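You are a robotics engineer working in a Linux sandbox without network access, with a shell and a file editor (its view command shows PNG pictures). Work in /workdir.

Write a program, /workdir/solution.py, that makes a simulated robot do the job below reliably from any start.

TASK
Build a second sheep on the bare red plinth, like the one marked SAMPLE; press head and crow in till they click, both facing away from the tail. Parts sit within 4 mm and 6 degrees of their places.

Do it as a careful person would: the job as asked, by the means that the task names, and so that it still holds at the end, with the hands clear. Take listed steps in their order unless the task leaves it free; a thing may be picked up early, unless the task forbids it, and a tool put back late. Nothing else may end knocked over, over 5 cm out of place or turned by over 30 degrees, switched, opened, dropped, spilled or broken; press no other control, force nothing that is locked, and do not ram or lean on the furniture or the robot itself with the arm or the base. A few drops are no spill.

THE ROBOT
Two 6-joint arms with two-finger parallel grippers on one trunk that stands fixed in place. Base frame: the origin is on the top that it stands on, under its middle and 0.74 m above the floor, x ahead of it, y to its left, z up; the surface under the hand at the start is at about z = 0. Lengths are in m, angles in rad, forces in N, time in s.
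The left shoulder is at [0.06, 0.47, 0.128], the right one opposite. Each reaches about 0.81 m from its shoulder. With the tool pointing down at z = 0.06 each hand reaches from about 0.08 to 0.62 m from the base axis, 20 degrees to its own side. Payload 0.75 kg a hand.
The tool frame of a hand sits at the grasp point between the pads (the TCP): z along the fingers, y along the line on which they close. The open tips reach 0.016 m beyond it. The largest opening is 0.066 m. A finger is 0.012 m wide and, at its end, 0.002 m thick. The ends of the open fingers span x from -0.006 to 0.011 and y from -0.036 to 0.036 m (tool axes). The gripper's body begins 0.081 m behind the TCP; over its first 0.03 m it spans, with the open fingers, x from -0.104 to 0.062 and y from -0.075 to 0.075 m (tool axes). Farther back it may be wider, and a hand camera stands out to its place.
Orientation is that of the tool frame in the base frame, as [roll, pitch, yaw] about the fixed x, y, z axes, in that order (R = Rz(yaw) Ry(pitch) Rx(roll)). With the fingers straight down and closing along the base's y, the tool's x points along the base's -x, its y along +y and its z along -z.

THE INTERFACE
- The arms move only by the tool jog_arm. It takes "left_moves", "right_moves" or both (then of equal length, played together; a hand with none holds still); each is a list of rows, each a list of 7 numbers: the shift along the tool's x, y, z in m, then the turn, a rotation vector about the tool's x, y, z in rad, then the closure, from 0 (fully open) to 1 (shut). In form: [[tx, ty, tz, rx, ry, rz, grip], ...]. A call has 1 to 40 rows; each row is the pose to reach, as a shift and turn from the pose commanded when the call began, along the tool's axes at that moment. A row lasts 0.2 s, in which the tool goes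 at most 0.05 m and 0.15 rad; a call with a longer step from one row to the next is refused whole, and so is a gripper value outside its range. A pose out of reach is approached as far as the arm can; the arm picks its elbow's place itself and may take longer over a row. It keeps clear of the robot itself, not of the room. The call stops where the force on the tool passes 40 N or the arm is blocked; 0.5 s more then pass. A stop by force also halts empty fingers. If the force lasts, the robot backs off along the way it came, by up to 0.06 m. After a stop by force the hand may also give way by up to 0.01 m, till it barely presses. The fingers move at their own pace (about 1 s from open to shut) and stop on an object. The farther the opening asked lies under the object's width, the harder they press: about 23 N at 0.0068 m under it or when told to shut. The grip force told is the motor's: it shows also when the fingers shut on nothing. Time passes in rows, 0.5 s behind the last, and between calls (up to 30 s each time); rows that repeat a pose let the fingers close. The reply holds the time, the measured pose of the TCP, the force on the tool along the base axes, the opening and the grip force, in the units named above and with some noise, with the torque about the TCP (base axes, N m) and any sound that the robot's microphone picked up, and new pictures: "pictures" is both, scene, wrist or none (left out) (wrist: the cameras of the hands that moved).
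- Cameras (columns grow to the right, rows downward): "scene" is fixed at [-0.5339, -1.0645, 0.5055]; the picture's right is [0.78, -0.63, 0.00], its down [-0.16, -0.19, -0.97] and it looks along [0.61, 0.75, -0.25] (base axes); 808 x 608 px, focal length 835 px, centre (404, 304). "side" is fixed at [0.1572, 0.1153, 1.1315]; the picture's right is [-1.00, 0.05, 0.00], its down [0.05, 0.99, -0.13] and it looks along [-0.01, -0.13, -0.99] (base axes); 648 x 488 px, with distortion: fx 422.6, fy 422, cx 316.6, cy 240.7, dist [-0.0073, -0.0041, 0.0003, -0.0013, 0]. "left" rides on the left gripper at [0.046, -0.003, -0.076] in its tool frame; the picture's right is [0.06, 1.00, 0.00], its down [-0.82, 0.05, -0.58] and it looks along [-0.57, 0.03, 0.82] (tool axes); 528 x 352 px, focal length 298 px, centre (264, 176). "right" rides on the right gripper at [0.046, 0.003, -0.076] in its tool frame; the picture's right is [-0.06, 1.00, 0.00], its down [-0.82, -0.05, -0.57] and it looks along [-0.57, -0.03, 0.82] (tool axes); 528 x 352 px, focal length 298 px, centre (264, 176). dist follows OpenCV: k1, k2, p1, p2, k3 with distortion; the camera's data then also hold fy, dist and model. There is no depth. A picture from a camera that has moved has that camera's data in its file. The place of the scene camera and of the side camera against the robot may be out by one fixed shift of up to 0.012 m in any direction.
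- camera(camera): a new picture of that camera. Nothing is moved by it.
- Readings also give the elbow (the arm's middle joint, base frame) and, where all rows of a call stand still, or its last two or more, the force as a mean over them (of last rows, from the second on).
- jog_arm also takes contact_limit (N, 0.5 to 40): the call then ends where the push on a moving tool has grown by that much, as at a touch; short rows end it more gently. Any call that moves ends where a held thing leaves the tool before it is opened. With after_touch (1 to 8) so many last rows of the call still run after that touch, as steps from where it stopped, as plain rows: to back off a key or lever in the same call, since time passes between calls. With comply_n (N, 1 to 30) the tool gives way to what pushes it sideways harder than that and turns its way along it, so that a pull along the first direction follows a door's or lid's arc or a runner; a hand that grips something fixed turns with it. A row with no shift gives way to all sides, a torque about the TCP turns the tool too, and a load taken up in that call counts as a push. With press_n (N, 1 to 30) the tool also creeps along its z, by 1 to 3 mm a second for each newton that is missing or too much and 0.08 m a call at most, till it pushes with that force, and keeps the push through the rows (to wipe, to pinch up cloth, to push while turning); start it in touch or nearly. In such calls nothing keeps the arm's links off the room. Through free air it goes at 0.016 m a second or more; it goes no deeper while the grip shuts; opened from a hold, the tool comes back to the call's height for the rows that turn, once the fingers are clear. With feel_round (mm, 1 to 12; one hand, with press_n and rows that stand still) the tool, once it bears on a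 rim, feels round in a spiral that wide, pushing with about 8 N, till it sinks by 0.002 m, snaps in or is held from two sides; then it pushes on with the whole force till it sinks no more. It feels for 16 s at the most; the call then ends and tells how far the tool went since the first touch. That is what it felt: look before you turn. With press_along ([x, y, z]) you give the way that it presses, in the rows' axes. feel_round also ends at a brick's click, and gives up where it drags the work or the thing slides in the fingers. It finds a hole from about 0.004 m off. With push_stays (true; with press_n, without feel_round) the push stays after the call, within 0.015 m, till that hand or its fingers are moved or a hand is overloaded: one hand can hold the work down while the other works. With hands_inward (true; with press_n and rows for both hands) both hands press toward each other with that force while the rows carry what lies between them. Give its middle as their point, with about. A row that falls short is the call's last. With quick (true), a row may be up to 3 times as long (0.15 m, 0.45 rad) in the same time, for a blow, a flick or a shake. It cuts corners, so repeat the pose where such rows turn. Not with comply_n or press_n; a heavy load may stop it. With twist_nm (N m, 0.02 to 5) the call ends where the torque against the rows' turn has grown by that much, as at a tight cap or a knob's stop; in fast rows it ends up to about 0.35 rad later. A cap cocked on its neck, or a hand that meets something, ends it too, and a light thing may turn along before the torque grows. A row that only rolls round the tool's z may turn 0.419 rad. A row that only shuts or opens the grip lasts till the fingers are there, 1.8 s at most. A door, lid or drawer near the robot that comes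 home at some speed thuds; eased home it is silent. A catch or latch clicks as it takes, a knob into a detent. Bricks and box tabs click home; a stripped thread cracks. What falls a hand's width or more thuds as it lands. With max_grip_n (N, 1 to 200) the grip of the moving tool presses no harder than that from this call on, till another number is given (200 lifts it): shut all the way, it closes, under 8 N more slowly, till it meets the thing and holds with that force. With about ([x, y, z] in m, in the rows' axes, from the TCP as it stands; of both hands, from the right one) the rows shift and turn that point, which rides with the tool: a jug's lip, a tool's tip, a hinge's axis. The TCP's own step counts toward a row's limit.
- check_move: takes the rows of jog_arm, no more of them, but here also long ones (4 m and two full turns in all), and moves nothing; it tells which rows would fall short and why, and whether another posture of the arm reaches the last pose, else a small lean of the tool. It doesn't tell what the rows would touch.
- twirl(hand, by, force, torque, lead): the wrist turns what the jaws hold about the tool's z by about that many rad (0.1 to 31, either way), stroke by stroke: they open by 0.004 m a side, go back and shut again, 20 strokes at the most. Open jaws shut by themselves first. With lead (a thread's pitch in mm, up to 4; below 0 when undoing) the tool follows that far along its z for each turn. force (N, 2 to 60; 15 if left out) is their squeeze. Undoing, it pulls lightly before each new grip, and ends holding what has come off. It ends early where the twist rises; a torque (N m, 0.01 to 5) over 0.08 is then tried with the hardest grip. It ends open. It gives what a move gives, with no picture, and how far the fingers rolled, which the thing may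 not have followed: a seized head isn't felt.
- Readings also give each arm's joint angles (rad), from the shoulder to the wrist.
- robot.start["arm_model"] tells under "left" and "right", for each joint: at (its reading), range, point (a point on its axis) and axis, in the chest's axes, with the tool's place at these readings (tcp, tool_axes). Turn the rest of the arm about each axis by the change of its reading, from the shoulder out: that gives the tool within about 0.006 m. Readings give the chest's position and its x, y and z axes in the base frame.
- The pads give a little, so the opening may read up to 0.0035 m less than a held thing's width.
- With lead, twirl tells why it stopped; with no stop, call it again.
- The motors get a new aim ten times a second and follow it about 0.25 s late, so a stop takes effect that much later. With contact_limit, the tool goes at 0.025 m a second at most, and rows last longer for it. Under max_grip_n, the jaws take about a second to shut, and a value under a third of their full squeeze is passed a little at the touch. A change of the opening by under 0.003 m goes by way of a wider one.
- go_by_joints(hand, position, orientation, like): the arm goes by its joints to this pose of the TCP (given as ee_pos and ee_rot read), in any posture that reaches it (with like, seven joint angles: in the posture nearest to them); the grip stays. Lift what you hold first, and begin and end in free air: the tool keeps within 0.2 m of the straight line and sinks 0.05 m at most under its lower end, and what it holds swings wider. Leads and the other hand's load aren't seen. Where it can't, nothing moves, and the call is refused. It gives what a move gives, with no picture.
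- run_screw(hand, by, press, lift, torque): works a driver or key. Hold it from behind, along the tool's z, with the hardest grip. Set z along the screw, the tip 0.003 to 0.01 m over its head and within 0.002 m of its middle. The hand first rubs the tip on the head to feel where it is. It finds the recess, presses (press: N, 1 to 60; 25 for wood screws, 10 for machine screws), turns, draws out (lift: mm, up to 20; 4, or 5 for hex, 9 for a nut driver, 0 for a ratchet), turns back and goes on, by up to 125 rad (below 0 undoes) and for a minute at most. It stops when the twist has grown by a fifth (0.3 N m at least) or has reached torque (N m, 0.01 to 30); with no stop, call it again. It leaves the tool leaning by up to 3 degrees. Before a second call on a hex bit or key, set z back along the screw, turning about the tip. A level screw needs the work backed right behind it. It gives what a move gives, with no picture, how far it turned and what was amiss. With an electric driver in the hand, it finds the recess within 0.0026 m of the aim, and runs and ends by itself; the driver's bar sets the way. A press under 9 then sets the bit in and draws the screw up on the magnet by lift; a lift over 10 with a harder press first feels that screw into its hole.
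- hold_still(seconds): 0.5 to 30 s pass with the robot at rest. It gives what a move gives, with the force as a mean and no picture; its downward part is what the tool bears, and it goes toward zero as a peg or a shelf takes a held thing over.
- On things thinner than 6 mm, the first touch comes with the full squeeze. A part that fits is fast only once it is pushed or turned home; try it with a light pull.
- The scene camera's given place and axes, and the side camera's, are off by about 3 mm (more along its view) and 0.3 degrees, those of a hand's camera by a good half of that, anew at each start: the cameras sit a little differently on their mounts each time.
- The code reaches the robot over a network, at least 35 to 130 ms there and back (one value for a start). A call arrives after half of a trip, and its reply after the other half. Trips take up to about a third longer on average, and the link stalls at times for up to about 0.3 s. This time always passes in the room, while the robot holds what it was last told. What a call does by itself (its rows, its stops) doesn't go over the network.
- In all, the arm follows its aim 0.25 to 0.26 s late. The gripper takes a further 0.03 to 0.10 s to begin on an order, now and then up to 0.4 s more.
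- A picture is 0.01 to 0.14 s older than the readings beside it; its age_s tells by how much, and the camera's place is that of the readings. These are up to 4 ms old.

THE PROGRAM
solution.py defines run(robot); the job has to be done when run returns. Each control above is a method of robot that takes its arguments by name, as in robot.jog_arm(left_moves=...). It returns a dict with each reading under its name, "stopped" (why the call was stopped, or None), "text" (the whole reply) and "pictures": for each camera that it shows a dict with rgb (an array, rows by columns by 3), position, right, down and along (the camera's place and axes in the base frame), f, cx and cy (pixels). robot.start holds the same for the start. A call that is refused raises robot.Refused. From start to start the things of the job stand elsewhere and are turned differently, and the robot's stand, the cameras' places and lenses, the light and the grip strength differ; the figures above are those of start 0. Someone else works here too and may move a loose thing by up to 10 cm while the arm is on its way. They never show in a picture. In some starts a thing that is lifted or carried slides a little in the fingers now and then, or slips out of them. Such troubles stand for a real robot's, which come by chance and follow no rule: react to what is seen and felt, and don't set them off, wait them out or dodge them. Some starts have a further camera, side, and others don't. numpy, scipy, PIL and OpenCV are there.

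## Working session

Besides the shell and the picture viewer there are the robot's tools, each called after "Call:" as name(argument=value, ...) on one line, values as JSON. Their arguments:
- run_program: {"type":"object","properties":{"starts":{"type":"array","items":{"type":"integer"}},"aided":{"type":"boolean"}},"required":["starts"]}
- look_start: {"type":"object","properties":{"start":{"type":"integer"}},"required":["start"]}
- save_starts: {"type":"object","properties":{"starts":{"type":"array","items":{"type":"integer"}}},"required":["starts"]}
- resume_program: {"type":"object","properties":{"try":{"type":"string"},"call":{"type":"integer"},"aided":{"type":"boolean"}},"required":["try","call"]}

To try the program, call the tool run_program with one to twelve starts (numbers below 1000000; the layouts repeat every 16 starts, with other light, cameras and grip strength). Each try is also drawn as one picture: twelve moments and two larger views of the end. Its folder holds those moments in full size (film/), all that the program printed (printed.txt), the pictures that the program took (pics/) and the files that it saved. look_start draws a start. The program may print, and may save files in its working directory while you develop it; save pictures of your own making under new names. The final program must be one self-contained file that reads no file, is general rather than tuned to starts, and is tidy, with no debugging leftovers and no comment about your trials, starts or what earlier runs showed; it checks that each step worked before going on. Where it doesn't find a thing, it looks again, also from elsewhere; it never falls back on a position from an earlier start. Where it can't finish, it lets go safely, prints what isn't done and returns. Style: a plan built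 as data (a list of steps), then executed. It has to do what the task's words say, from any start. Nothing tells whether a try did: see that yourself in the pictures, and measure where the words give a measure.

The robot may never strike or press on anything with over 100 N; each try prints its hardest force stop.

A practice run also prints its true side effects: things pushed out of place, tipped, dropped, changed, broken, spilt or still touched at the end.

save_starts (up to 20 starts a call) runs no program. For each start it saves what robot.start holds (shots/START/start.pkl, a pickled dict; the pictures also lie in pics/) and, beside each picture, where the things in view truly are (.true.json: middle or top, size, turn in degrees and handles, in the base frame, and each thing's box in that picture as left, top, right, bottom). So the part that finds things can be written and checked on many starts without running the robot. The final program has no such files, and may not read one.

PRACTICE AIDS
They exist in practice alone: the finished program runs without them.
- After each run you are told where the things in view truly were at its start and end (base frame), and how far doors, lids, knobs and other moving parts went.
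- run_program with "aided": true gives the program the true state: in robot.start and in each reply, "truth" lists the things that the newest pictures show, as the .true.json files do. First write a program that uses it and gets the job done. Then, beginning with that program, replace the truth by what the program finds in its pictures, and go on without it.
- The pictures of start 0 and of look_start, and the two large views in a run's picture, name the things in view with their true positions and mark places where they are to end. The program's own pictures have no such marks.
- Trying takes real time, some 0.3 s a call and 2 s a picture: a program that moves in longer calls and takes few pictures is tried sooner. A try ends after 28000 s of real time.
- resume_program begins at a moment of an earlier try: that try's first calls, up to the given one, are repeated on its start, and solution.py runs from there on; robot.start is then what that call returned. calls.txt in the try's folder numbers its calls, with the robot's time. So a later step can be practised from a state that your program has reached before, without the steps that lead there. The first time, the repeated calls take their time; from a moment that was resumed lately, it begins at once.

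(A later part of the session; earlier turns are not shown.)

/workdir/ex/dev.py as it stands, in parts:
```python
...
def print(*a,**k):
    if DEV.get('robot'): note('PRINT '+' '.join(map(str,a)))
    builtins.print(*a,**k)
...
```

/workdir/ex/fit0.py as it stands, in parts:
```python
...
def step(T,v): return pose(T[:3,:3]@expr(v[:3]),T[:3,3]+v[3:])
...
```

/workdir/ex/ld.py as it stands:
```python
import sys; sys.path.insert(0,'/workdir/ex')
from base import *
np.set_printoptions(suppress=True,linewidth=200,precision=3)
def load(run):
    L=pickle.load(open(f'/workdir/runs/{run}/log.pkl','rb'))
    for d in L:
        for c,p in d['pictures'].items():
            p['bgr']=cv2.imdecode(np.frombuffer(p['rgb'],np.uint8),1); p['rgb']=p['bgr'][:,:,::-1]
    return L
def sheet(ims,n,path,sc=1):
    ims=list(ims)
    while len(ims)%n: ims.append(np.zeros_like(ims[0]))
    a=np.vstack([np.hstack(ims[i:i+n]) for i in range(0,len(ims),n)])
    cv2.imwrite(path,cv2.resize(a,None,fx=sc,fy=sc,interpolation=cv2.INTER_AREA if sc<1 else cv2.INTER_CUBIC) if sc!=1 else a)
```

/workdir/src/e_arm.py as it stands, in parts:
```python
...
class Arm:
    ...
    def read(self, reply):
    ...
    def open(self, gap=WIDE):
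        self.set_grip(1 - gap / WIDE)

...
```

Call:
run_program(starts=[32,33,35,36,38,39,40,41,42,43,44,46], aided=true)

```text
start 32: the program ran to its end; ended at 514 s after 341 calls; force stops 0; side effects: none; picture: runs/018_start32/film.png
truly, at the start (base frame, m): red drilled plinth middle [0.322, 0.173, 0.02], turned 179.0 degrees; black dowel leg middle [0.199, 0.366, 0.048], turned -90.0 degrees; black dowel leg middle [0.251, 0.366, 0.048], turned -90.0 degrees; black dowel leg middle [0.199, 0.314, 0.048], turned -90.0 degrees; black dowel leg middle [0.251, 0.314, 0.048], turned -90.0 degrees; woolly sheep body middle [0.4, 0.369, 0.03], turned -97.0 degrees; black sheep head middle [0.103, -0.097, 0.012], turned -7.0 degrees; wooden crow middle [0.149, 0.069, 0.009], turned 65.0 degrees; cracked chimney middle [0.265, -0.405, 0.062], turned -90.0 degrees; yellow acorn finial middle [0.317, -0.25, 0.175], turned -90.0 degrees; yellow acorn finial middle [0.224, -0.304, 0.175], turned -90.0 degrees; scrap tray middle [0.275, -0.54, 0.015], turned -90.0 degrees; leaflet middle [0.584, -0.33, 0.133], turned -90.0 degrees; round lantern roof middle [0.255, -0.25, 0.189], turned -90.0 degrees; white chimney middle [0.255, -0.25, 0.086], turned -90.0 degrees; black candle lantern middle [0.255, -0.25, 0.084], turned -90.0 degrees
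truly, at the end (base frame, m): red drilled plinth middle [0.322, 0.173, 0.02], turned 179.0 degrees; black dowel leg middle [0.291, 0.186, 0.06], turned -104.0 degrees; black dowel leg middle [0.353, 0.185, 0.06], turned -105.0 degrees; black dowel leg middle [0.291, 0.161, 0.06], turned -90.0 degrees; black dowel leg middle [0.353, 0.16, 0.06], turned -13.0 degrees; woolly sheep body middle [0.317, 0.173, 0.115], turned 179.0 degrees; black sheep head middle [0.367, 0.173, 0.162], turned 180.0 degrees; wooden crow middle [0.292, 0.173, 0.162], turned 178.0 degrees; yellow acorn finial middle [0.224, -0.304, 0.175], turned -90.0 degrees; yellow acorn finial middle [0.317, -0.25, 0.175], turned -90.0 degrees; cracked chimney middle [0.265, -0.405, 0.062], turned -90.0 degrees; round lantern roof middle [0.255, -0.25, 0.189], turned -90.0 degrees; yellow acorn finial middle [0.224, -0.196, 0.175], turned -90.0 degrees; scrap tray middle [0.275, -0.54, 0.015], turned -90.0 degrees; white chimney middle [0.255, -0.25, 0.086], turned -90.0 degrees; leaflet middle [0.584, -0.33, 0.133], turned -90.0 degrees
The second sheep is built.
wall 925

start 33: the program ran to its end; ended at 739 s after 434 calls; force stops 0; side effects: none; picture: runs/018_start33/film.png
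truly, at the start (base frame, m): red drilled plinth middle [0.181, 0.054, 0.02], turned 76.0 degrees; black dowel leg middle [0.199, 0.266, 0.048], turned -90.0 degrees; black dowel leg middle [0.251, 0.266, 0.048], turned -90.0 degrees; black dowel leg middle [0.199, 0.214, 0.048], turned -90.0 degrees; black dowel leg middle [0.251, 0.214, 0.048], turned -90.0 degrees; woolly sheep body middle [0.258, 0.397, 0.03], turned 32.0 degrees; black sheep head middle [0.244, -0.068, 0.021], turned 135.0 degrees; wooden crow middle [0.307, -0.193, 0.008], turned -57.0 degrees; leaflet middle [0.584, -0.43, 0.133], turned -90.0 degrees; yellow acorn finial middle [0.317, -0.35, 0.175], turned -90.0 degrees; cracked chimney middle [0.265, -0.505, 0.062], turned -89.0 degrees; round lantern roof middle [0.255, -0.35, 0.189], turned -90.0 degrees; yellow acorn finial middle [0.224, -0.404, 0.175], turned -90.0 degrees; white chimney middle [0.255, -0.35, 0.086], turned -90.0 degrees; black candle lantern middle [0.255, -0.35, 0.084], turned -90.0 degrees; yellow acorn finial middle [0.224, -0.296, 0.175], turned -90.0 degrees
truly, at the end (base frame, m): red drilled plinth middle [0.181, 0.054, 0.02], turned 76.0 degrees; black dowel leg middle [0.201, 0.082, 0.06], turned -101.0 degrees; black dowel leg middle [0.186, 0.021, 0.06], turned -115.0 degrees; black dowel leg middle [0.176, 0.088, 0.06], turned -144.0 degrees; black dowel leg middle [0.161, 0.027, 0.06], turned -71.0 degrees; woolly sheep body middle [0.18, 0.049, 0.115], turned -104.0 degrees; black sheep head middle [0.192, 0.098, 0.162], turned -104.0 degrees; wooden crow middle [0.174, 0.025, 0.162], turned -103.0 degrees; yellow acorn finial middle [0.224, -0.404, 0.175], turned -90.0 degrees; yellow acorn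 finial middle [0.317, -0.35, 0.175], turned -90.0 degrees; round lantern roof middle [0.255, -0.35, 0.189], turned -90.0 degrees; yellow acorn finial middle [0.224, -0.296, 0.175], turned -90.0 degrees; cracked chimney middle [0.265, -0.505, 0.062], turned -89.0 degrees; white chimney middle [0.255, -0.35, 0.086], turned -90.0 degrees; black candle lantern middle [0.255, -0.35, 0.084], turned -90.0 degrees; leaflet middle [0.584, -0.43, 0.133], turned -90.0 degrees
lay the head ready: the head is not where it was
put the crow in place: the plinth is not where it was
The second sheep is built.
wall 1243

start 35: the program ran to its end; ended at 549 s after 376 calls; force stops 0; side effects: none; picture: runs/018_start35/film.png
truly, at the start (base frame, m): red drilled plinth middle [0.398, 0.064, 0.02], turned -44.0 degrees; black dowel leg middle [0.249, 0.266, 0.048], turned -90.0 degrees; black dowel leg middle [0.301, 0.266, 0.048], turned -90.0 degrees; black dowel leg middle [0.249, 0.214, 0.048], turned -90.0 degrees; black dowel leg middle [0.301, 0.214, 0.048], turned -90.0 degrees; woolly sheep body middle [0.398, 0.27, 0.03], turned 107.0 degrees; black sheep head middle [0.21, 0.097, 0.012], turned 33.0 degrees; wooden crow middle [0.412, -0.205, 0.009], turned 135.0 degrees; yellow acorn finial middle [0.274, -0.296, 0.175], turned -90.0 degrees; round lantern roof middle [0.305, -0.35, 0.189], turned -90.0 degrees; finished sample sheep middle [0.597, 0.087, 0.097], turned -101.0 degrees; yellow acorn finial middle [0.367, -0.35, 0.175], turned -90.0 degrees; black candle lantern middle [0.305, -0.35, 0.084], turned -90.0 degrees; yellow acorn finial middle [0.274, -0.404, 0.175], turned -90.0 degrees
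truly, at the end (base frame, m): red drilled plinth middle [0.398, 0.064, 0.02], turned -44.0 degrees; black dowel leg middle [0.429, 0.052, 0.06], turned 124.0 degrees; black dowel leg middle [0.412, 0.034, 0.06], turned -101.0 degrees; black dowel leg middle [0.384, 0.095, 0.06], turned -41.0 degrees; black dowel leg middle [0.367, 0.077, 0.06], turned -116.0 degrees; woolly sheep body middle [0.395, 0.068, 0.115], turned 137.0 degrees; black sheep head middle [0.43, 0.033, 0.163], turned 135.0 degrees; yellow acorn finial middle [0.274, -0.404, 0.175], turned -90.0 degrees; yellow acorn finial middle [0.367, -0.35, 0.175], turned -90.0 degrees; round lantern roof middle [0.305, -0.35, 0.189], turned -90.0 degrees; yellow acorn finial middle [0.274, -0.296, 0.175], turned -90.0 degrees; cracked chimney middle [0.315, -0.505, 0.062], turned -90.0 degrees; black candle lantern middle [0.305, -0.35, 0.084], turned -90.0 degrees; scrap tray middle [0.325, -0.64, 0.015], turned -90.0 degrees; leaflet middle [0.634, -0.43, 0.133], turned -90.0 degrees
The second sheep is built.
wall 978

start 36: the program ran to its end; ended at 695 s after 431 calls; force stops 0; side effects: none; picture: runs/018_start36/film.png
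truly, at the start (base frame, m): red drilled plinth middle [0.281, 0.072, 0.02], turned -79.0 degrees; black dowel leg middle [0.249, 0.266, 0.048], turned -90.0 degrees; black dowel leg middle [0.301, 0.266, 0.048], turned -90.0 degrees; black dowel leg middle [0.249, 0.214, 0.048], turned -90.0 degrees; black dowel leg middle [0.301, 0.214, 0.048], turned -90.0 degrees; woolly sheep body middle [0.42, 0.217, 0.03], turned -105.0 degrees; black sheep head middle [0.378, 0.032, 0.012], turned -115.0 degrees; wooden crow middle [0.381, -0.259, 0.008], turned 38.0 degrees; yellow acorn finial middle [0.367, -0.35, 0.175], turned -90.0 degrees; yellow acorn finial middle [0.274, -0.404, 0.175], turned -90.0 degrees; round lantern roof middle [0.305, -0.35, 0.189], turned -90.0 degrees; cracked chimney middle [0.315, -0.505, 0.062], turned -90.0 degrees; white chimney middle [0.305, -0.35, 0.086], turned -90.0 degrees; yellow acorn finial middle [0.274, -0.296, 0.175], turned -90.0 degrees; black candle lantern middle [0.305, -0.35, 0.084], turned -90.0 degrees; leaflet middle [0.634, -0.43, 0.133], turned -90.0 degrees
truly, at the end (base frame, m): red drilled plinth middle [0.28, 0.072, 0.02], turned -79.0 degrees; black dowel leg middle [0.274, 0.039, 0.06], turned -113.0 degrees; black dowel leg middle [0.262, 0.1, 0.06], turned -113.0 degrees; black dowel leg middle [0.298, 0.043, 0.06], turned -92.0 degrees; black dowel leg middle [0.287, 0.104, 0.06], turned -46.0 degrees; woolly sheep body middle [0.28, 0.077, 0.115], turned 100.0 degrees; black sheep head middle [0.289, 0.028, 0.162], turned 102.0 degrees; wooden crow middle [0.275, 0.101, 0.162], turned 101.0 degrees; yellow acorn finial middle [0.274, -0.404, 0.175], turned -90.0 degrees; yellow acorn finial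 middle [0.367, -0.35, 0.175], turned -90.0 degrees; round lantern roof middle [0.305, -0.35, 0.189], turned -90.0 degrees; yellow acorn finial middle [0.274, -0.296, 0.175], turned -90.0 degrees; cracked chimney middle [0.315, -0.505, 0.062], turned -90.0 degrees; white chimney middle [0.305, -0.35, 0.086], turned -90.0 degrees; black candle lantern middle [0.305, -0.35, 0.084], turned -90.0 degrees; scrap tray middle [0.325, -0.64, 0.015], turned -90.0 degrees
The second sheep is built.
wall 1175

start 38: the program ran to its end; ended at 883 s after 512 calls; force stops 0; side effects: none; picture: runs/018_start38/film.png
truly, at the start (base frame, m): red drilled plinth middle [0.403, 0.052, 0.02], turned 53.0 degrees; black dowel leg middle [0.249, 0.266, 0.048], turned -90.0 degrees; black dowel leg middle [0.301, 0.266, 0.048], turned -90.0 degrees; black dowel leg middle [0.249, 0.214, 0.048], turned -90.0 degrees; black dowel leg middle [0.301, 0.214, 0.048], turned -90.0 degrees; woolly sheep body middle [0.312, 0.334, 0.03], turned -163.0 degrees; black sheep head middle [0.167, -0.036, 0.012], turned -3.0 degrees; wooden crow middle [0.422, -0.152, 0.009], turned -3.0 degrees; yellow acorn finial middle [0.274, -0.296, 0.175], turned -90.0 degrees; round lantern roof middle [0.305, -0.35, 0.189], turned -90.0 degrees; yellow acorn finial middle [0.367, -0.35, 0.175], turned -90.0 degrees; finished sample sheep middle [0.577, 0.083, 0.097], turned -92.0 degrees; white chimney middle [0.305, -0.35, 0.086], turned -90.0 degrees; yellow acorn finial middle [0.274, -0.404, 0.175], turned -90.0 degrees; black candle lantern middle [0.305, -0.35, 0.084], turned -90.0 degrees
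truly, at the end (base frame, m): red drilled plinth middle [0.398, 0.04, 0.02], turned 69.0 degrees; black dowel leg middle [0.421, 0.067, 0.06], turned -53.0 degrees; black dowel leg middle [0.398, 0.007, 0.06], turned -79.0 degrees; black dowel leg middle [0.397, 0.073, 0.06], turned -111.0 degrees; black dowel leg middle [0.374, 0.016, 0.06], turned -77.0 degrees; woolly sheep body middle [0.403, 0.04, 0.125], turned -100.0 degrees; black sheep head middle [0.411, 0.098, 0.163], turned -99.0 degrees; wooden crow middle [0.395, 0.027, 0.175], turned -141.0 degrees; yellow acorn finial middle [0.274, -0.404, 0.175], turned -90.0 degrees; yellow acorn finial middle [0.367, -0.35, 0.175], turned -90.0 degrees; round lantern roof middle [0.305, -0.35, 0.189], turned -90.0 degrees; yellow acorn finial middle [0.274, -0.296, 0.175], turned -90.0 degrees; cracked chimney middle [0.315, -0.505, 0.062], turned -90.0 degrees; white chimney middle [0.305, -0.35, 0.086], turned -90.0 degrees; black candle lantern middle [0.305, -0.35, 0.084], turned -90.0 degrees; scrap tray middle [0.325, -0.64, 0.015], turned -90.0 degrees
put the crow in place: the right arm was stopped: stopped in row 6 (right hand): the held thing left the tool; the commanded pose is now the measured one
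turn the crow away from the tail: the plinth is not where it was
press the crow home: the plinth is not where it was
press the crow home: the plinth is not where it was
press the crow home: the plinth is not where it was
press the crow home: the plinth is not where it was
press the crow home: the plinth is not where it was
press the crow home: the plinth is not where it was
press the crow home: the plinth is not where it was
press the crow home: the plinth is not where it was
press the crow home: the plinth is not where it was
press the crow home: the plinth is not where it was
Not done: press the crow home
wall 1405

start 39: the program ran to its end; ended at 1258 s after 752 calls; force stops 3, the hardest at 40 N; side effects: none; picture: runs/018_start39/film.png
truly, at the start (base frame, m): red drilled plinth middle [0.386, 0.063, 0.02], turned 101.0 degrees; black dowel leg middle [0.249, 0.316, 0.048], turned -90.0 degrees; black dowel leg middle [0.301, 0.316, 0.048], turned -90.0 degrees; black dowel leg middle [0.249, 0.264, 0.048], turned -90.0 degrees; black dowel leg middle [0.301, 0.264, 0.048], turned -90.0 degrees; woolly sheep body middle [0.233, 0.144, 0.03], turned 90.0 degrees; black sheep head middle [0.197, -0.073, 0.012], turned 120.0 degrees; wooden crow middle [0.466, -0.07, 0.009], turned 167.0 degrees; yellow acorn finial middle [0.274, -0.246, 0.175], turned -90.0 degrees; round lantern roof middle [0.305, -0.3, 0.189], turned -90.0 degrees; white chimney middle [0.305, -0.3, 0.086], turned -90.0 degrees; finished sample sheep middle [0.546, 0.095, 0.097], turned -87.0 degrees; black candle lantern middle [0.305, -0.3, 0.084], turned -90.0 degrees
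truly, at the end (base frame, m): red drilled plinth middle [0.386, 0.063, 0.02], turned 101.0 degrees; black dowel leg middle [0.392, 0.095, 0.06], turned -90.0 degrees; black dowel leg middle [0.404, 0.035, 0.06], turned -112.0 degrees; black dowel leg middle [0.368, 0.091, 0.06], turned -112.0 degrees; black dowel leg middle [0.38, 0.03, 0.06], turned 180.0 degrees; woolly sheep body middle [0.387, 0.058, 0.115], turned -79.0 degrees; black sheep head middle [0.377, 0.107, 0.162], turned -77.0 degrees; wooden crow middle [0.392, 0.033, 0.162], turned -79.0 degrees; yellow acorn finial middle [0.367, -0.3, 0.175], turned -90.0 degrees; round lantern roof middle [0.305, -0.3, 0.189], turned -90.0 degrees; cracked chimney middle [0.315, -0.455, 0.062], turned -90.0 degrees; yellow acorn finial middle [0.274, -0.246, 0.175], turned -90.0 degrees; white chimney middle [0.305, -0.3, 0.086], turned -90.0 degrees; scrap tray middle [0.325, -0.59, 0.015], turned -90.0 degrees; black candle lantern middle [0.305, -0.3, 0.084], turned -90.0 degrees; leaflet middle [0.634, -0.38, 0.133], turned -90.0 degrees
put the body in place: the left arm was stopped: stopped in row 5 (left hand): the held thing left the tool; the commanded pose is now the measured one
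put the body in place: the body is not where it was
put the body in place: the body can't be found
put the body in place: the body can't be found
put the body in place: the body can't be found
put the body in place: the left arm was stopped: stopped in row 6 (left hand): the force on the tool passed its limit at 40 N (the readings are from after the stop); the commanded pose is now the measured one
put the body in place: the left arm was stopped: stopped in row 5 (left hand): the force on the tool passed its limit at 40 N (the readings are from after the stop); the commanded pose is now the measured one
put the body in place: the left arm was stopped: stopped in row 5 (left hand): the force on the tool passed its limit at 40 N (the readings are from after the stop); the commanded pose is now the measured one
put the body in place: the body can't be found
put the head in place: the head did not enter its hole
put the crow in place: the crow slipped out
The second sheep is built.
wall 2014

start 40: the program ran to its end; ended at 586 s after 369 calls; force stops 0; side effects: none; picture: runs/018_start40/film.png
truly, at the start (base frame, m): red drilled plinth middle [0.274, 0.186, 0.02], turned 97.0 degrees; black dowel leg middle [0.199, 0.366, 0.048], turned -90.0 degrees; black dowel leg middle [0.251, 0.366, 0.048], turned -90.0 degrees; black dowel leg middle [0.199, 0.314, 0.048], turned -90.0 degrees; black dowel leg middle [0.251, 0.314, 0.048], turned -90.0 degrees; woolly sheep body middle [0.366, 0.407, 0.03], turned 75.0 degrees; black sheep head middle [0.103, 0.049, 0.012], turned -46.0 degrees; wooden crow middle [0.281, -0.077, 0.014], turned 108.0 degrees; cracked chimney middle [0.265, -0.405, 0.062], turned -90.0 degrees; yellow acorn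 finial middle [0.317, -0.25, 0.175], turned -90.0 degrees; yellow acorn finial middle [0.224, -0.304, 0.175], turned -90.0 degrees; scrap tray middle [0.275, -0.54, 0.015], turned -90.0 degrees; leaflet middle [0.584, -0.33, 0.133], turned -90.0 degrees; round lantern roof middle [0.255, -0.25, 0.189], turned -90.0 degrees; white chimney middle [0.255, -0.25, 0.086], turned -90.0 degrees; black candle lantern middle [0.255, -0.25, 0.084], turned -90.0 degrees
truly, at the end (base frame, m): red drilled plinth middle [0.274, 0.186, 0.02], turned 97.0 degrees; black dowel leg middle [0.283, 0.218, 0.06], turned -99.0 degrees; black dowel leg middle [0.29, 0.156, 0.06], turned -120.0 degrees; black dowel leg middle [0.258, 0.215, 0.06], turned -95.0 degrees; black dowel leg middle [0.265, 0.154, 0.06], turned -130.0 degrees; woolly sheep body middle [0.274, 0.191, 0.115], turned 96.0 degrees; black sheep head middle [0.279, 0.141, 0.162], turned 97.0 degrees; wooden crow middle [0.271, 0.216, 0.162], turned 96.0 degrees; yellow acorn finial middle [0.224, -0.304, 0.175], turned -90.0 degrees; yellow acorn finial middle [0.317, -0.25, 0.175], turned -90.0 degrees; cracked chimney middle [0.265, -0.405, 0.062], turned -90.0 degrees; round lantern roof middle [0.255, -0.25, 0.189], turned -90.0 degrees; scrap tray middle [0.275, -0.54, 0.015], turned -90.0 degrees; yellow acorn finial middle [0.224, -0.196, 0.175], turned -90.0 degrees; white chimney middle [0.255, -0.25, 0.086], turned -90.0 degrees; black candle lantern middle [0.255, -0.25, 0.084], turned -90.0 degrees
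lay the crow ready: no free way for the left arm
The second sheep is built.
wall 1087

start 41: the program ran to its end; ended at 508 s after 344 calls; force stops 0; side effects: none; picture: runs/018_start41/film.png
truly, at the start (base frame, m): red drilled plinth middle [0.227, 0.066, 0.02], turned 176.0 degrees; black dowel leg middle [0.249, 0.316, 0.048], turned -90.0 degrees; black dowel leg middle [0.301, 0.316, 0.048], turned -90.0 degrees; black dowel leg middle [0.249, 0.264, 0.048], turned -90.0 degrees; black dowel leg middle [0.301, 0.264, 0.048], turned -90.0 degrees; woolly sheep body middle [0.435, 0.203, 0.03], turned -60.0 degrees; black sheep head middle [0.204, 0.249, 0.012], turned 144.0 degrees; wooden crow middle [0.212, -0.077, 0.008], turned 63.0 degrees; cracked chimney middle [0.315, -0.455, 0.062], turned -90.0 degrees; yellow acorn finial middle [0.274, -0.354, 0.175], turned -90.0 degrees; yellow acorn finial middle [0.367, -0.3, 0.175], turned -90.0 degrees; round lantern roof middle [0.305, -0.3, 0.189], turned -90.0 degrees; white chimney middle [0.305, -0.3, 0.086], turned -90.0 degrees; scrap tray middle [0.325, -0.59, 0.015], turned -90.0 degrees; yellow acorn finial middle [0.274, -0.246, 0.175], turned -90.0 degrees; black candle lantern middle [0.305, -0.3, 0.084], turned -90.0 degrees
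truly, at the end (base frame, m): red drilled plinth middle [0.227, 0.066, 0.02], turned 176.0 degrees; black dowel leg middle [0.197, 0.081, 0.06], turned -126.0 degrees; black dowel leg middle [0.259, 0.077, 0.06], turned -125.0 degrees; black dowel leg middle [0.195, 0.055, 0.06], turned -107.0 degrees; black dowel leg middle [0.257, 0.052, 0.06], turned -105.0 degrees; woolly sheep body middle [0.232, 0.066, 0.115], turned -3.0 degrees; black sheep head middle [0.182, 0.069, 0.162], turned -5.0 degrees; wooden crow middle [0.257, 0.064, 0.162], turned -3.0 degrees; yellow acorn finial middle [0.274, -0.354, 0.175], turned -90.0 degrees; yellow acorn finial middle [0.367, -0.3, 0.175], turned -90.0 degrees; round lantern roof middle [0.305, -0.3, 0.189], turned -90.0 degrees; cracked chimney middle [0.315, -0.455, 0.062], turned -90.0 degrees; yellow acorn finial middle [0.274, -0.246, 0.175], turned -90.0 degrees; white chimney middle [0.305, -0.3, 0.086], turned -90.0 degrees; scrap tray middle [0.325, -0.59, 0.015], turned -90.0 degrees; black candle lantern middle [0.305, -0.3, 0.084], turned -90.0 degrees
The second sheep is built.
wall 899

start 42: the program ran to its end; ended at 637 s after 417 calls; force stops 0; side effects: none; picture: runs/018_start42/film.png
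truly, at the start (base frame, m): red drilled plinth middle [0.154, 0.084, 0.02], turned 0.0 degrees; black dowel leg middle [0.249, 0.316, 0.048], turned -90.0 degrees; black dowel leg middle [0.301, 0.316, 0.048], turned -90.0 degrees; black dowel leg middle [0.249, 0.264, 0.048], turned -90.0 degrees; black dowel leg middle [0.301, 0.264, 0.048], turned -90.0 degrees; woolly sheep body middle [0.442, 0.113, 0.03], turned -87.0 degrees; black sheep head middle [0.427, -0.09, 0.018], turned 96.0 degrees; wooden crow middle [0.286, 0.072, 0.009], turned 85.0 degrees; cracked chimney middle [0.315, -0.455, 0.062], turned -90.0 degrees; yellow acorn finial middle [0.274, -0.354, 0.175], turned -90.0 degrees; yellow acorn finial middle [0.367, -0.3, 0.175], turned -90.0 degrees; round lantern roof middle [0.305, -0.3, 0.189], turned -90.0 degrees; white chimney middle [0.305, -0.3, 0.086], turned -90.0 degrees; scrap tray middle [0.325, -0.59, 0.015], turned -90.0 degrees; yellow acorn finial middle [0.274, -0.246, 0.175], turned -90.0 degrees; black candle lantern middle [0.305, -0.3, 0.084], turned -90.0 degrees
truly, at the end (base frame, m): red drilled plinth middle [0.153, 0.084, 0.02], turned 0.0 degrees; black dowel leg middle [0.122, 0.096, 0.06], turned -137.0 degrees; black dowel leg middle [0.184, 0.096, 0.06], turned -134.0 degrees; black dowel leg middle [0.122, 0.071, 0.06], turned -120.0 degrees; black dowel leg middle [0.184, 0.071, 0.06], turned 166.0 degrees; woolly sheep body middle [0.148, 0.084, 0.115], turned -180.0 degrees; black sheep head middle [0.199, 0.084, 0.162], turned -179.0 degrees; wooden crow middle [0.123, 0.084, 0.162], turned 179.0 degrees; yellow acorn finial middle [0.274, -0.354, 0.175], turned -90.0 degrees; yellow acorn finial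 middle [0.367, -0.3, 0.175], turned -90.0 degrees; round lantern roof middle [0.305, -0.3, 0.189], turned -90.0 degrees; cracked chimney middle [0.315, -0.455, 0.062], turned -90.0 degrees; yellow acorn finial middle [0.274, -0.246, 0.175], turned -90.0 degrees; white chimney middle [0.305, -0.3, 0.086], turned -90.0 degrees; scrap tray middle [0.325, -0.59, 0.015], turned -90.0 degrees; black candle lantern middle [0.305, -0.3, 0.084], turned -90.0 degrees
The second sheep is built.
wall 1097

start 43: the program ran to its end; ended at 805 s after 523 calls; force stops 0; side effects: none; picture: runs/018_start43/film.png
truly, at the start (base frame, m): red drilled plinth middle [0.189, 0.092, 0.02], turned 90.0 degrees; black dowel leg middle [0.249, 0.266, 0.048], turned -90.0 degrees; black dowel leg middle [0.301, 0.266, 0.048], turned -90.0 degrees; black dowel leg middle [0.249, 0.214, 0.048], turned -90.0 degrees; black dowel leg middle [0.301, 0.214, 0.048], turned -90.0 degrees; woolly sheep body middle [0.46, 0.243, 0.03], turned -169.0 degrees; black sheep head middle [0.297, 0.009, 0.012], turned 165.0 degrees; wooden crow middle [0.392, 0.127, 0.008], turned 33.0 degrees; yellow acorn finial middle [0.367, -0.35, 0.175], turned -90.0 degrees; yellow acorn finial middle [0.274, -0.404, 0.175], turned -90.0 degrees; round lantern roof middle [0.305, -0.35, 0.189], turned -90.0 degrees; cracked chimney middle [0.315, -0.505, 0.062], turned -90.0 degrees; white chimney middle [0.305, -0.35, 0.086], turned -90.0 degrees; yellow acorn finial middle [0.274, -0.296, 0.175], turned -90.0 degrees; black candle lantern middle [0.305, -0.35, 0.084], turned -90.0 degrees; leaflet middle [0.634, -0.43, 0.133], turned -90.0 degrees
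truly, at the end (base frame, m): red drilled plinth middle [0.183, 0.094, 0.02], turned 87.0 degrees; black dowel leg middle [0.168, 0.064, 0.06], turned -127.0 degrees; black dowel leg middle [0.172, 0.126, 0.06], turned -127.0 degrees; black dowel leg middle [0.193, 0.062, 0.06], turned -108.0 degrees; black dowel leg middle [0.197, 0.124, 0.06], turned -126.0 degrees; woolly sheep body middle [0.183, 0.099, 0.115], turned 87.0 degrees; black sheep head middle [0.18, 0.049, 0.162], turned 86.0 degrees; wooden crow middle [0.185, 0.124, 0.162], turned 86.0 degrees; yellow acorn finial middle [0.274, -0.404, 0.175], turned -90.0 degrees; yellow acorn finial middle [0.367, -0.35, 0.175], turned -90.0 degrees; round lantern roof middle [0.305, -0.35, 0.189], turned -90.0 degrees; yellow acorn finial middle [0.274, -0.296, 0.175], turned -90.0 degrees; cracked chimney middle [0.315, -0.505, 0.062], turned -90.0 degrees; white chimney middle [0.305, -0.35, 0.086], turned -90.0 degrees; black candle lantern middle [0.305, -0.35, 0.084], turned -90.0 degrees; scrap tray middle [0.325, -0.64, 0.015], turned -90.0 degrees
put leg 2 in place: the leg did not enter its hole
put the body in place: the body is not where it was
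The second sheep is built.
wall 1283

start 44: the program ran to its end; ended at 588 s after 395 calls; force stops 0; side effects: none; picture: runs/018_start44/film.png
truly, at the start (base frame, m): red drilled plinth middle [0.413, 0.286, 0.02], turned 180.0 degrees; black dowel leg middle [0.249, 0.266, 0.048], turned -90.0 degrees; black dowel leg middle [0.301, 0.266, 0.048], turned -90.0 degrees; black dowel leg middle [0.249, 0.214, 0.048], turned -90.0 degrees; black dowel leg middle [0.301, 0.214, 0.048], turned -90.0 degrees; woolly sheep body middle [0.339, 0.023, 0.03], turned -71.0 degrees; black sheep head middle [0.312, -0.143, 0.041], turned -108.0 degrees; wooden crow middle [0.172, 0.134, 0.008], turned 94.0 degrees; yellow acorn finial middle [0.367, -0.35, 0.175], turned -90.0 degrees; yellow acorn finial middle [0.274, -0.404, 0.175], turned -90.0 degrees; round lantern roof middle [0.305, -0.35, 0.189], turned -90.0 degrees; cracked chimney middle [0.315, -0.505, 0.062], turned -90.0 degrees; white chimney middle [0.305, -0.35, 0.086], turned -90.0 degrees; yellow acorn finial middle [0.274, -0.296, 0.175], turned -90.0 degrees; black candle lantern middle [0.305, -0.35, 0.084], turned -90.0 degrees; leaflet middle [0.634, -0.43, 0.133], turned -90.0 degrees
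truly, at the end (base frame, m): red drilled plinth middle [0.413, 0.286, 0.02], turned 180.0 degrees; black dowel leg middle [0.382, 0.273, 0.06], turned -80.0 degrees; black dowel leg middle [0.382, 0.298, 0.06], turned -80.0 degrees; black dowel leg middle [0.444, 0.273, 0.06], turned -125.0 degrees; black dowel leg middle [0.444, 0.298, 0.06], turned -57.0 degrees; woolly sheep body middle [0.419, 0.285, 0.115], turned -1.0 degrees; black sheep head middle [0.368, 0.286, 0.162], turned -2.0 degrees; wooden crow middle [0.443, 0.285, 0.162], turned 0.0 degrees; yellow acorn finial middle [0.274, -0.404, 0.175], turned -90.0 degrees; yellow acorn finial middle [0.367, -0.35, 0.175], turned -90.0 degrees; round lantern roof middle [0.305, -0.35, 0.189], turned -90.0 degrees; yellow acorn finial middle [0.274, -0.296, 0.175], turned -90.0 degrees; cracked chimney middle [0.315, -0.505, 0.062], turned -90.0 degrees; white chimney middle [0.305, -0.35, 0.086], turned -90.0 degrees; black candle lantern middle [0.305, -0.35, 0.084], turned -90.0 degrees; scrap tray middle [0.325, -0.64, 0.015], turned -90.0 degrees
The second sheep is built.
wall 1179

start 46: the program ran to its end; ended at 641 s after 414 calls; force stops 0; side effects: none; picture: runs/018_start46/film.png
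truly, at the start (base frame, m): red drilled plinth middle [0.133, 0.256, 0.02], turned 82.0 degrees; black dowel leg middle [0.249, 0.366, 0.048], turned -90.0 degrees; black dowel leg middle [0.301, 0.366, 0.048], turned -90.0 degrees; black dowel leg middle [0.249, 0.314, 0.048], turned -90.0 degrees; black dowel leg middle [0.301, 0.314, 0.048], turned -90.0 degrees; woolly sheep body middle [0.423, 0.208, 0.03], turned 54.0 degrees; black sheep head middle [0.186, 0.037, 0.012], turned 45.0 degrees; wooden crow middle [0.303, -0.109, 0.009], turned -18.0 degrees; cracked chimney middle [0.315, -0.405, 0.062], turned -90.0 degrees; yellow acorn finial middle [0.274, -0.304, 0.175], turned -90.0 degrees; scrap tray middle [0.325, -0.54, 0.015], turned -90.0 degrees; yellow acorn finial middle [0.367, -0.25, 0.175], turned -90.0 degrees; round lantern roof middle [0.305, -0.25, 0.189], turned -90.0 degrees; white chimney middle [0.305, -0.25, 0.086], turned -90.0 degrees; leaflet middle [0.634, -0.33, 0.133], turned -90.0 degrees; black candle lantern middle [0.305, -0.25, 0.084], turned -90.0 degrees
truly, at the end (base frame, m): red drilled plinth middle [0.133, 0.256, 0.02], turned 82.0 degrees; black dowel leg middle [0.116, 0.227, 0.06], turned -146.0 degrees; black dowel leg middle [0.124, 0.288, 0.06], turned -139.0 degrees; black dowel leg middle [0.141, 0.223, 0.06], turned -109.0 degrees; black dowel leg middle [0.149, 0.285, 0.06], turned -104.0 degrees; woolly sheep body middle [0.134, 0.261, 0.115], turned 83.0 degrees; black sheep head middle [0.127, 0.211, 0.163], turned 83.0 degrees; wooden crow middle [0.137, 0.285, 0.162], turned 81.0 degrees; yellow acorn finial middle [0.274, -0.304, 0.175], turned -90.0 degrees; yellow acorn finial middle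 [0.367, -0.25, 0.175], turned -90.0 degrees; cracked chimney middle [0.315, -0.405, 0.062], turned -90.0 degrees; round lantern roof middle [0.305, -0.25, 0.189], turned -90.0 degrees; yellow acorn finial middle [0.274, -0.196, 0.175], turned -90.0 degrees; white chimney middle [0.305, -0.25, 0.086], turned -90.0 degrees; scrap tray middle [0.325, -0.54, 0.015], turned -90.0 degrees; black candle lantern middle [0.305, -0.25, 0.084], turned -90.0 degrees
The second sheep is built.
wall 1097
```

```bash
cd /workdir; for s in 32 33 35 36 38 39 40 41 42 43 44 46; do grep VERDICT runs/018_start$s/trace.txt | cut -c1-200; done; awk '/put the crow in place \(call/{f=1} f' runs/018_start38/trace.txt | cut -c1-170 | head -70
```

```text
c341 VERDICT l[ 31 -12 60] l[-31 -13 60] l[31 13 60] l[-31 12 60] b[ 5 0 115]y0t0 h[-45 -1 162]y1t0 c[ 30 1 162]y-1t0
c434 VERDICT l[-32 13 60] l[31 13 60] l[-32 -13 60] l[ 31 -13 60] b[ 5 0 115]y-180t0 h[-45 0 162]y0t1 c[ 30 0 162]y1t0
c376 VERDICT l[-31 -12 60] l[-31 12 60] l[ 31 -13 60] l[32 12 60] b[ 5 -1 115]y-179t0 h[-45 1 163]y-2t1 c[ 30 -1 162]y-2t0
c431 VERDICT l[-31 12 60] l[31 13 60] l[-32 -13 60] l[ 30 -12 60] b[ 5 -1 115]y179t0 h[-45 -1 162]y2t0 c[ 29 0 162]y1t0
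c512 VERDICT l[-31 18 60] l[32 6 60] l[-32 -7 60] l[ 28 -19 60] b[ -1 5 125]y-169t11 h[-59 3 163]y1t11 c[ 13 -1 175]y-41t11
c752 VERDICT l[-30 12 60] l[31 12 60] l[-31 -12 60] l[ 31 -12 60] b[ 5 0 115]y-180t0 h[-45 0 162]y2t0 c[ 31 0 162]y0t0
c369 VERDICT l[ 31 -12 60] l[-32 -13 60] l[31 13 60] l[-31 12 60] b[ 5 -1 115]y-1t0 h[-45 0 162]y1t1 c[ 30 0 162]y0t0
c344 VERDICT l[-31 13 60] l[31 13 60] l[-31 -13 60] l[ 31 -12 60] b[ 5 0 115]y-179t0 h[-45 1 162]y-2t0 c[ 30 0 162]y0t0
c417 VERDICT l[ 31 -12 60] l[-31 -12 60] l[31 13 60] l[-31 13 60] b[ 5 0 115]y-180t0 h[-46 0 162]y1t1 c[ 30 0 162]y-1t0
c523 VERDICT l[-31 13 60] l[31 13 60] l[-31 -12 60] l[ 31 -12 60] b[ 5 0 115]y0t0 h[-45 1 162]y-1t0 c[ 30 0 162]y-1t0
c395 VERDICT l[-31 -14 60] l[-31 11 60] l[ 31 -12 60] l[31 13 60] b[ 6 -1 115]y179t0 h[-45 -1 162]y-1t0 c[ 30 0 162]y1t0
c414 VERDICT l[-31 13 60] l[31 13 60] l[-32 -12 60] l[ 31 -12 60] b[ 5 0 115]y1t0 h[-45 0 163]y0t1 c[ 29 0 162]y-2t0
c350 --- 13 put the crow in place (call 350)
c352 search block -
c354 search crow s=0.86/207 m=0.91 at [172.  15.   9.] tilt 87
c354 grip crow 8.0s right cost 1.89 w16/30 at [ 0. -1.  3.] slope 70 tilt 17
c358 crow s=0.87/325 m=0.91 [ 0.2 -0.   0.5] [-0.5  0.8  0.4]
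c364 crow s=0.80/186 m=0.79 [-0.2  2.6 -0.1] [-0.8  0.4 -0. ]
c365 grasped crow gap 14.7
c366 PRINT put the crow in place: the right arm was stopped: stopped in row 6 (right hand): the held thing left the tool; the commanded pose is now the measured one
c366 --- 14 recover (call 366)
c370 --- 15 put the crow in place (call 370)
c374 search crow s=0.86/207 m=0.88 at [168.  15.   9.] tilt 88
c374 grip crow 8.6s right cost 2.03 w16/30 at [-0. -1.  2.] slope 75 tilt 13
c377 crow s=0.86/332 m=0.87 [-0.1  0.1  0.1] [ 0.1 -0.7  0.7]
c382 crow s=0.78/170 m=0.80 [-0.1  0.7 -0.1] [-0.4  0.  -0.5]
c383 grasped crow gap 14.7
c385 crow* s=0.83/157 m=0.84 [-0.1 -0.9 -0.9] [0.  0.  0.2]
c387 plinth s=0.79/66 m=0.70 [ 0.   0.2 -0.1] [ 1.  -1.4  2.9]
c387 crow* s=0.72/128 m=0.70 [ 0.5 -0.2  0. ] [ 0.1 -0.   0.1]
c389 body s=0.88/180 m=0.77 [-0.2 -0.2 -0.1] [-0.  -0.2  0.6]
c389 crow* s=0.72/129 m=0.70 [-0.2  0.2  0.2] [-0.1  0.2 -0.3]
c398 lower goal 8 got 7.7 F[-2. -1.  3.]
c400 lower goal 4.5 got 4.2 F[-1. -1.  3.]
c405 body s=0.70/147 m=0.11 [0.  0.  1.7] [-0.6 -0.7 -0.6]
c405 crow s=0.83/111 m=0.77 [ 0.4  0.2 -8.3] [ 0.   0.4 -0.4]
c405 sits crow [0.3 0.4 1.1][  0.4   0.1 -38.3] home=False
c405 --- 16 turn the crow away from the tail (call 405)
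c409 body s=0.94/174 m=0.00 [ 0.1  0.2 -0.1] [1.9 1.3 0.3]
c415 crow s=0.74/120 m=0.77 [ 0.1 -0.2 -2.7] [-0.1 -0.9 -0.2]
c419 grasped crow gap 16.3
c420 crow* s=0.77/72 m=0.77 [-0.1  0.5  0.1] [-0.4 -0.4  0.6]
c422 heard: snap
c426 lower goal 4.5 got 11.7 F[ 10. -12.  13.]
c431 body s=0.10/20 m=0.00 [ 0.  -0.   0.5] [-5.3 -7.3 -1.3]
c431 PRINT turn the crow away from the tail: the plinth is not where it was
c431 --- 17 recover (call 431)
c436 search plinth s=0.72/127 m=0.40 at [397.  40.  20.] tilt 0
c436 --- 18 press the crow home (call 436)
c438 body s=0.20/39 m=0.00 [0.  0.  4.1] [ 1.  -1.2  1. ]
c438 PRINT press the crow home: the plinth is not where it was
c438 --- 19 recover (call 438)
c449 search block -
c452 search plinth s=0.51/108 m=0.40 at [396.  42.  20.] tilt 0
c452 --- 20 press the crow home (call 452)
c455 body s=0.23/41 m=0.04 [-0.  -0.   8.3] [ 3.8 -3.9  0.6]
c455 PRINT press the crow home: the plinth is not where it was
c455 --- 21 recover (call 455)
c460 search plinth s=0.72/133 m=0.40 at [396.  40.  20.] tilt 0
c460 --- 22 press the crow home (call 460)
c462 body s=0.19/37 m=0.00 [0.  0.  3.7] [ 0.7 -1.5  0.6]
c462 PRINT press the crow home: the plinth is not where it was
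c462 --- 23 recover (call 462)
c467 search plinth s=0.47/114 m=0.40 at [397.  42.  20.] tilt 0
c467 --- 24 press the crow home (call 467)
c469 body s=0.19/35 m=0.00 [-0.1 -0.   5.6] [ 2.8 -1.   0.5]
c469 PRINT press the crow home: the plinth is not where it was
c469 --- 25 recover (call 469)
c474 search plinth s=0.60/120 m=0.40 at [397.  42.  20.] tilt 0
c474 --- 26 press the crow home (call 474)
c476 body s=0.24/46 m=0.01 [-0.  -0.   6.3] [ 4.4 -1.8  0.4]
c476 PRINT press the crow home: the plinth is not where it was
c476 --- 27 recover (call 476)
c479 search plinth s=0.53/129 m=0.40 at [396.  42.  20.] tilt 0
c479 --- 28 press the crow home (call 479)
c481 body s=0.25/45 m=0.03 [ 0.  -0.   9.3] [ 5.3 -4.2  0.4]
c481 PRINT press the crow home: the plinth is not where it was
c481 --- 29 recover (call 481)
c484 search plinth s=0.47/118 m=0.45 at [397.  42.  20.] tilt 0
c484 --- 30 press the crow home (call 484)
c486 body s=0.26/44 m=0.00 [-0.  -0.1  9. ] [3.6 0.2 0.6]
c486 PRINT press the crow home: the plinth is not where it was
```

View /workdir/runs/018_start38/film.png

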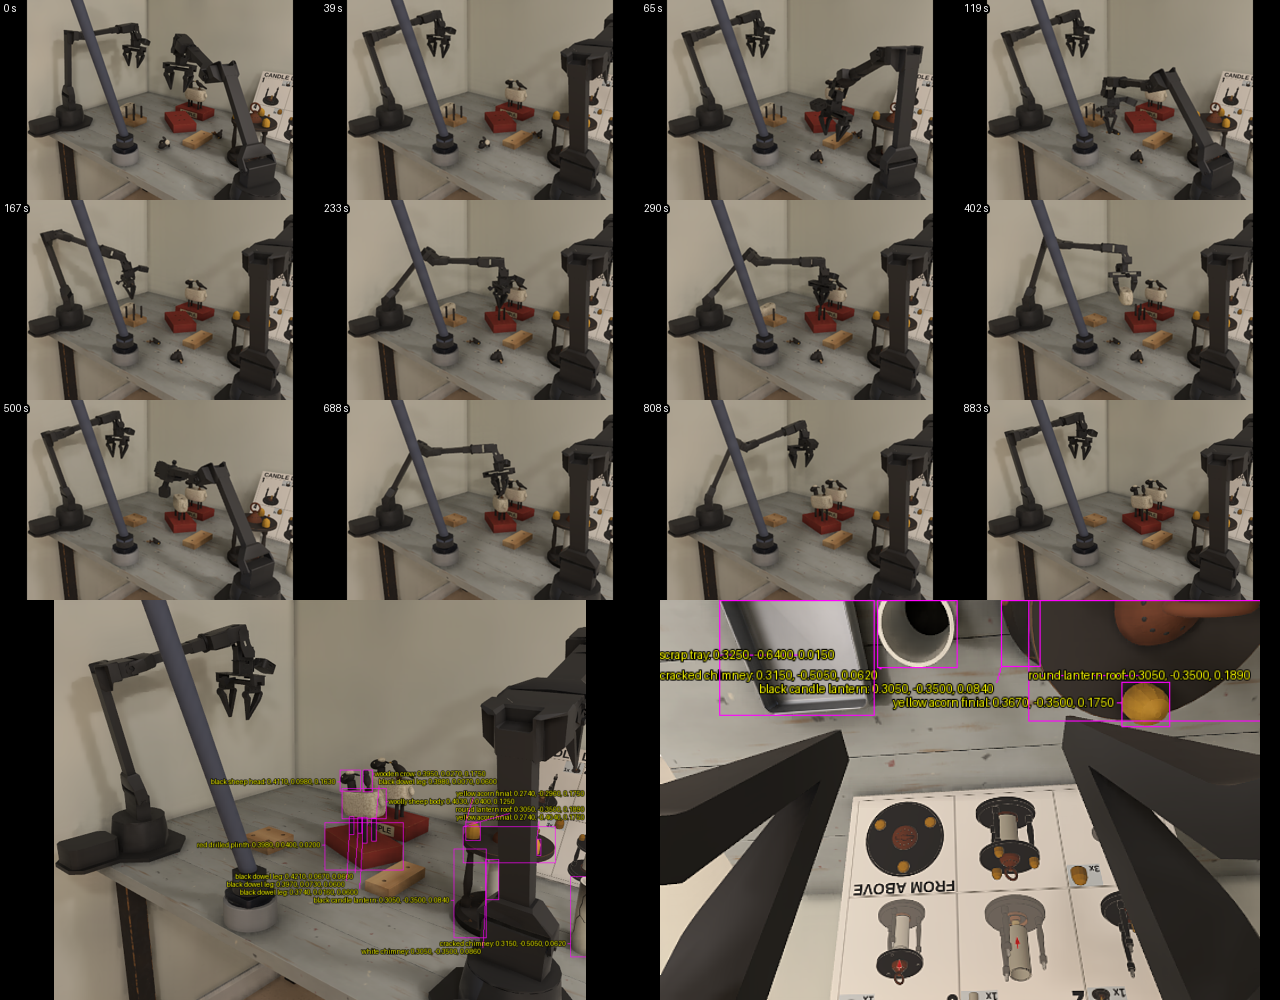

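```bash
cd /workdir; cat ex/hq.py ex/hj.py; OMP_NUM_THREADS=1 python ex/hj.py 018_start38 412 427 | cut -c1-220
```

```text
# hq.py RUN lo hi [hand]: commanded and measured tool poses per call
from lib import *
L=load(sys.argv[1]); h=sys.argv[4] if len(sys.argv)>4 else 'left'
for i,c,q,d in history(L,h):
    if int(sys.argv[2])<=i<=int(sys.argv[3]):
        print(i,len(d['kw'].get(h+'_moves',[])),'cmd',(skeleton(h,c)[2][:3,3]/MM).round(1),'at',(np.array(d[h+'_ee_pos'])/MM).round(1),'q-c',np.degrees(q-c).round(2),'F',np.round(d[h+'_contact_force']),'gap',round(d[h+'_finger_gap']/MM,1),d['stopped'] or '', d.get('sound') or '')
# hj.py RUN lo hi [hand]: commanded and measured joints per call
from lib import *
L=load(sys.argv[1]); h=sys.argv[4] if len(sys.argv)>4 else 'left'
for i,c,q,d in history(L,h):
    if int(sys.argv[2])<=i<=int(sys.argv[3]):
        j=np.degrees(np.array(d[h+'_joint angles']))
        print(i,len(d['kw'].get(h+'_moves',[])),'c',np.degrees(c[[1,2,4]]).round(2),'q',np.degrees(q[[1,2,4]]).round(2),'j',j[[1,3,5]].round(1),'at',(np.array(d[h+'_ee_pos'])/MM).round(1),'F',np.round(d[h+'_contact_force']),'t',round(d['time'],1))
412 8 c [28.94 56.72 80.26] q [30.46 55.61 81.  ] j [30.4 55.7 80.9] at [391.7  33.9 184. ] F [ 2. -3.  5.] t 674.4
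413 8 c [28.48 57.18 79.8 ] q [30.38 55.86 80.5 ] j [30.4 55.9 80.5] at [391.3  32.6 183.5] F [-4.  7. -2.] t 676.6
414 8 c [28.15 57.52 79.71] q [29.85 56.82 80.18] j [29.9 56.8 80.2] at [390.   34.5 183.2] F [1. 0. 3.] t 678.8
416 8 c [28.64 56.71 80.3 ] q [30.06 56.04 80.64] j [30.  56.  80.7] at [390.3  33.4 185.7] F [ 2. -2.  5.] t 682.1
417 8 c [28.62 56.72 80.52] q [30.14 55.79 80.91] j [30.2 55.7 81. ] at [390.2  33.4 186.2] F [ 2. -1.  5.] t 684.3
418 8 c [28.56 56.87 80.53] q [30.17 56.05 80.86] j [30.2 56.  80.9] at [389.4  33.6 184.3] F [ 1. -2.  5.] t 686.5
419 1 c [28.56 56.87 80.53] q [30.37 56.06 80.93] j [30.4 56.  81.1] at [389.3  33.6 182.3] F [-10.  12.   0.] t 687.7
421 2 c [27.01 57.28 80.14] q [30.45 55.91 80.89] j [30.4 55.9 80.9] at [389.7  33.1 182.4] F [ 8. -9.  5.] t 689.5
422 5 c [25.84 58.73 78.65] q [29.13 58.11 79.  ] j [29.1 58.2 79. ] at [387.7  34.2 181.7] F [ 12. -14.   6.] t 691.1
423 7 c [27.52 55.33 81.2 ] q [29.37 54.97 81.2 ] j [29.4 54.8 81.3] at [390.7  33.6 196.8] F [-7. 14. -8.] t 693.1
424 2 c [27.52 57.59 80.1 ] q [29.02 55.96 80.29] j [29.  56.  80.2] at [391.1  34.1 195.1] F [  9. -10.  16.] t 694.1
425 2 c [26.38 58.12 79.62] q [28.98 56.56 80.15] j [28.9 56.6 80.1] at [388.9  34.1 191.9] F [  8. -10.   8.] t 695.1
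426 1 c [26.34 58.55 79.22] q [28.68 57.17 79.53] j [28.6 57.2 79.5] at [388.8  34.1 191.6] F [ 10. -12.  13.] t 695.9
427 1 c [27.1  56.67 79.57] q [28.89 56.7  79.57] j [28.9 56.6 79.6] at [390.7  33.7 192.3] F [-11.  14.  -8.] t 696.7
```

```bash
cd /workdir; cat > ex/clk.py <<'E'
# clk.py RUN...: tool heights and forces round each click
from lib import *
import re
for run in sys.argv[1:]:
    L=load(run); tr=open(f'/workdir/runs/{run}/trace.txt').read().split('\n'); step=''
    for l in tr:
        if '---' in l: step=l.split(' ',3)[3].split(' (')[0]
        if l.split(' ')[1:2]==['sits'] and ('crow' in l or 'head' in l): last=re.sub(' +',' ',l.split(' ',2)[2]).split(' home')[0]
        if 'heard: snap' in l:
            c=int(l.split()[0][1:]); h='left' if 'left_moves' in L[c]['kw'] else 'right'
            print(run[4:],step[:14],last,' '.join(f"{d[h+'_ee_pos'][2]*1e3-L[c][h+'_ee_pos'][2]*1e3:.1f}/{d[h+'_contact_force'][2]:.0f}" for d in L[c-7:c+1]))
E
OMP_NUM_THREADS=1 python ex/clk.py $(cd runs; ls -d 017_* 018_*) | sort -k2,4 -s | cut -c1-190
```

```text
start1 press the head head [-0. -0.4 5.5][0.6 0.1 1.9] 9.4/6 7.3/5 5.5/7 4.9/12 4.9/9 4.8/11 4.7/11 0.0/14Traceback (most recent call last):
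  File "/workdir/ex/clk.py", line 11, in <module>
    print(run[4:],step[:14],last,' '.join(f"{d[h+'_ee_pos'][2]*1e3-L[c][h+'_ee_pos'][2]*1e3:.1f}/{d[h+'_contact_force'][2]:.0f}" for d in L[c-7:c+1]))
                                 ~~~~~~~~^^^^^^^^^^^^^^^^^^^^^^^^^^^^^^^^^^^^^^^^^^^^^^^^^^^^^^^^^^^^^^^^^^^^^^^^^^^^^^^^^^^^^^^^^^^^^^^^^^^^^^^^^^^^
  File "/workdir/ex/clk.py", line 11, in <genexpr>
    print(run[4:],step[:14],last,' '.join(f"{d[h+'_ee_pos'][2]*1e3-L[c][h+'_ee_pos'][2]*1e3:.1f}/{d[h+'_contact_force'][2]:.0f}" for d in L[c-7:c+1]))
                                             ~^^^^^^^^^^^^^
KeyError: 'left_ee_pos'
```

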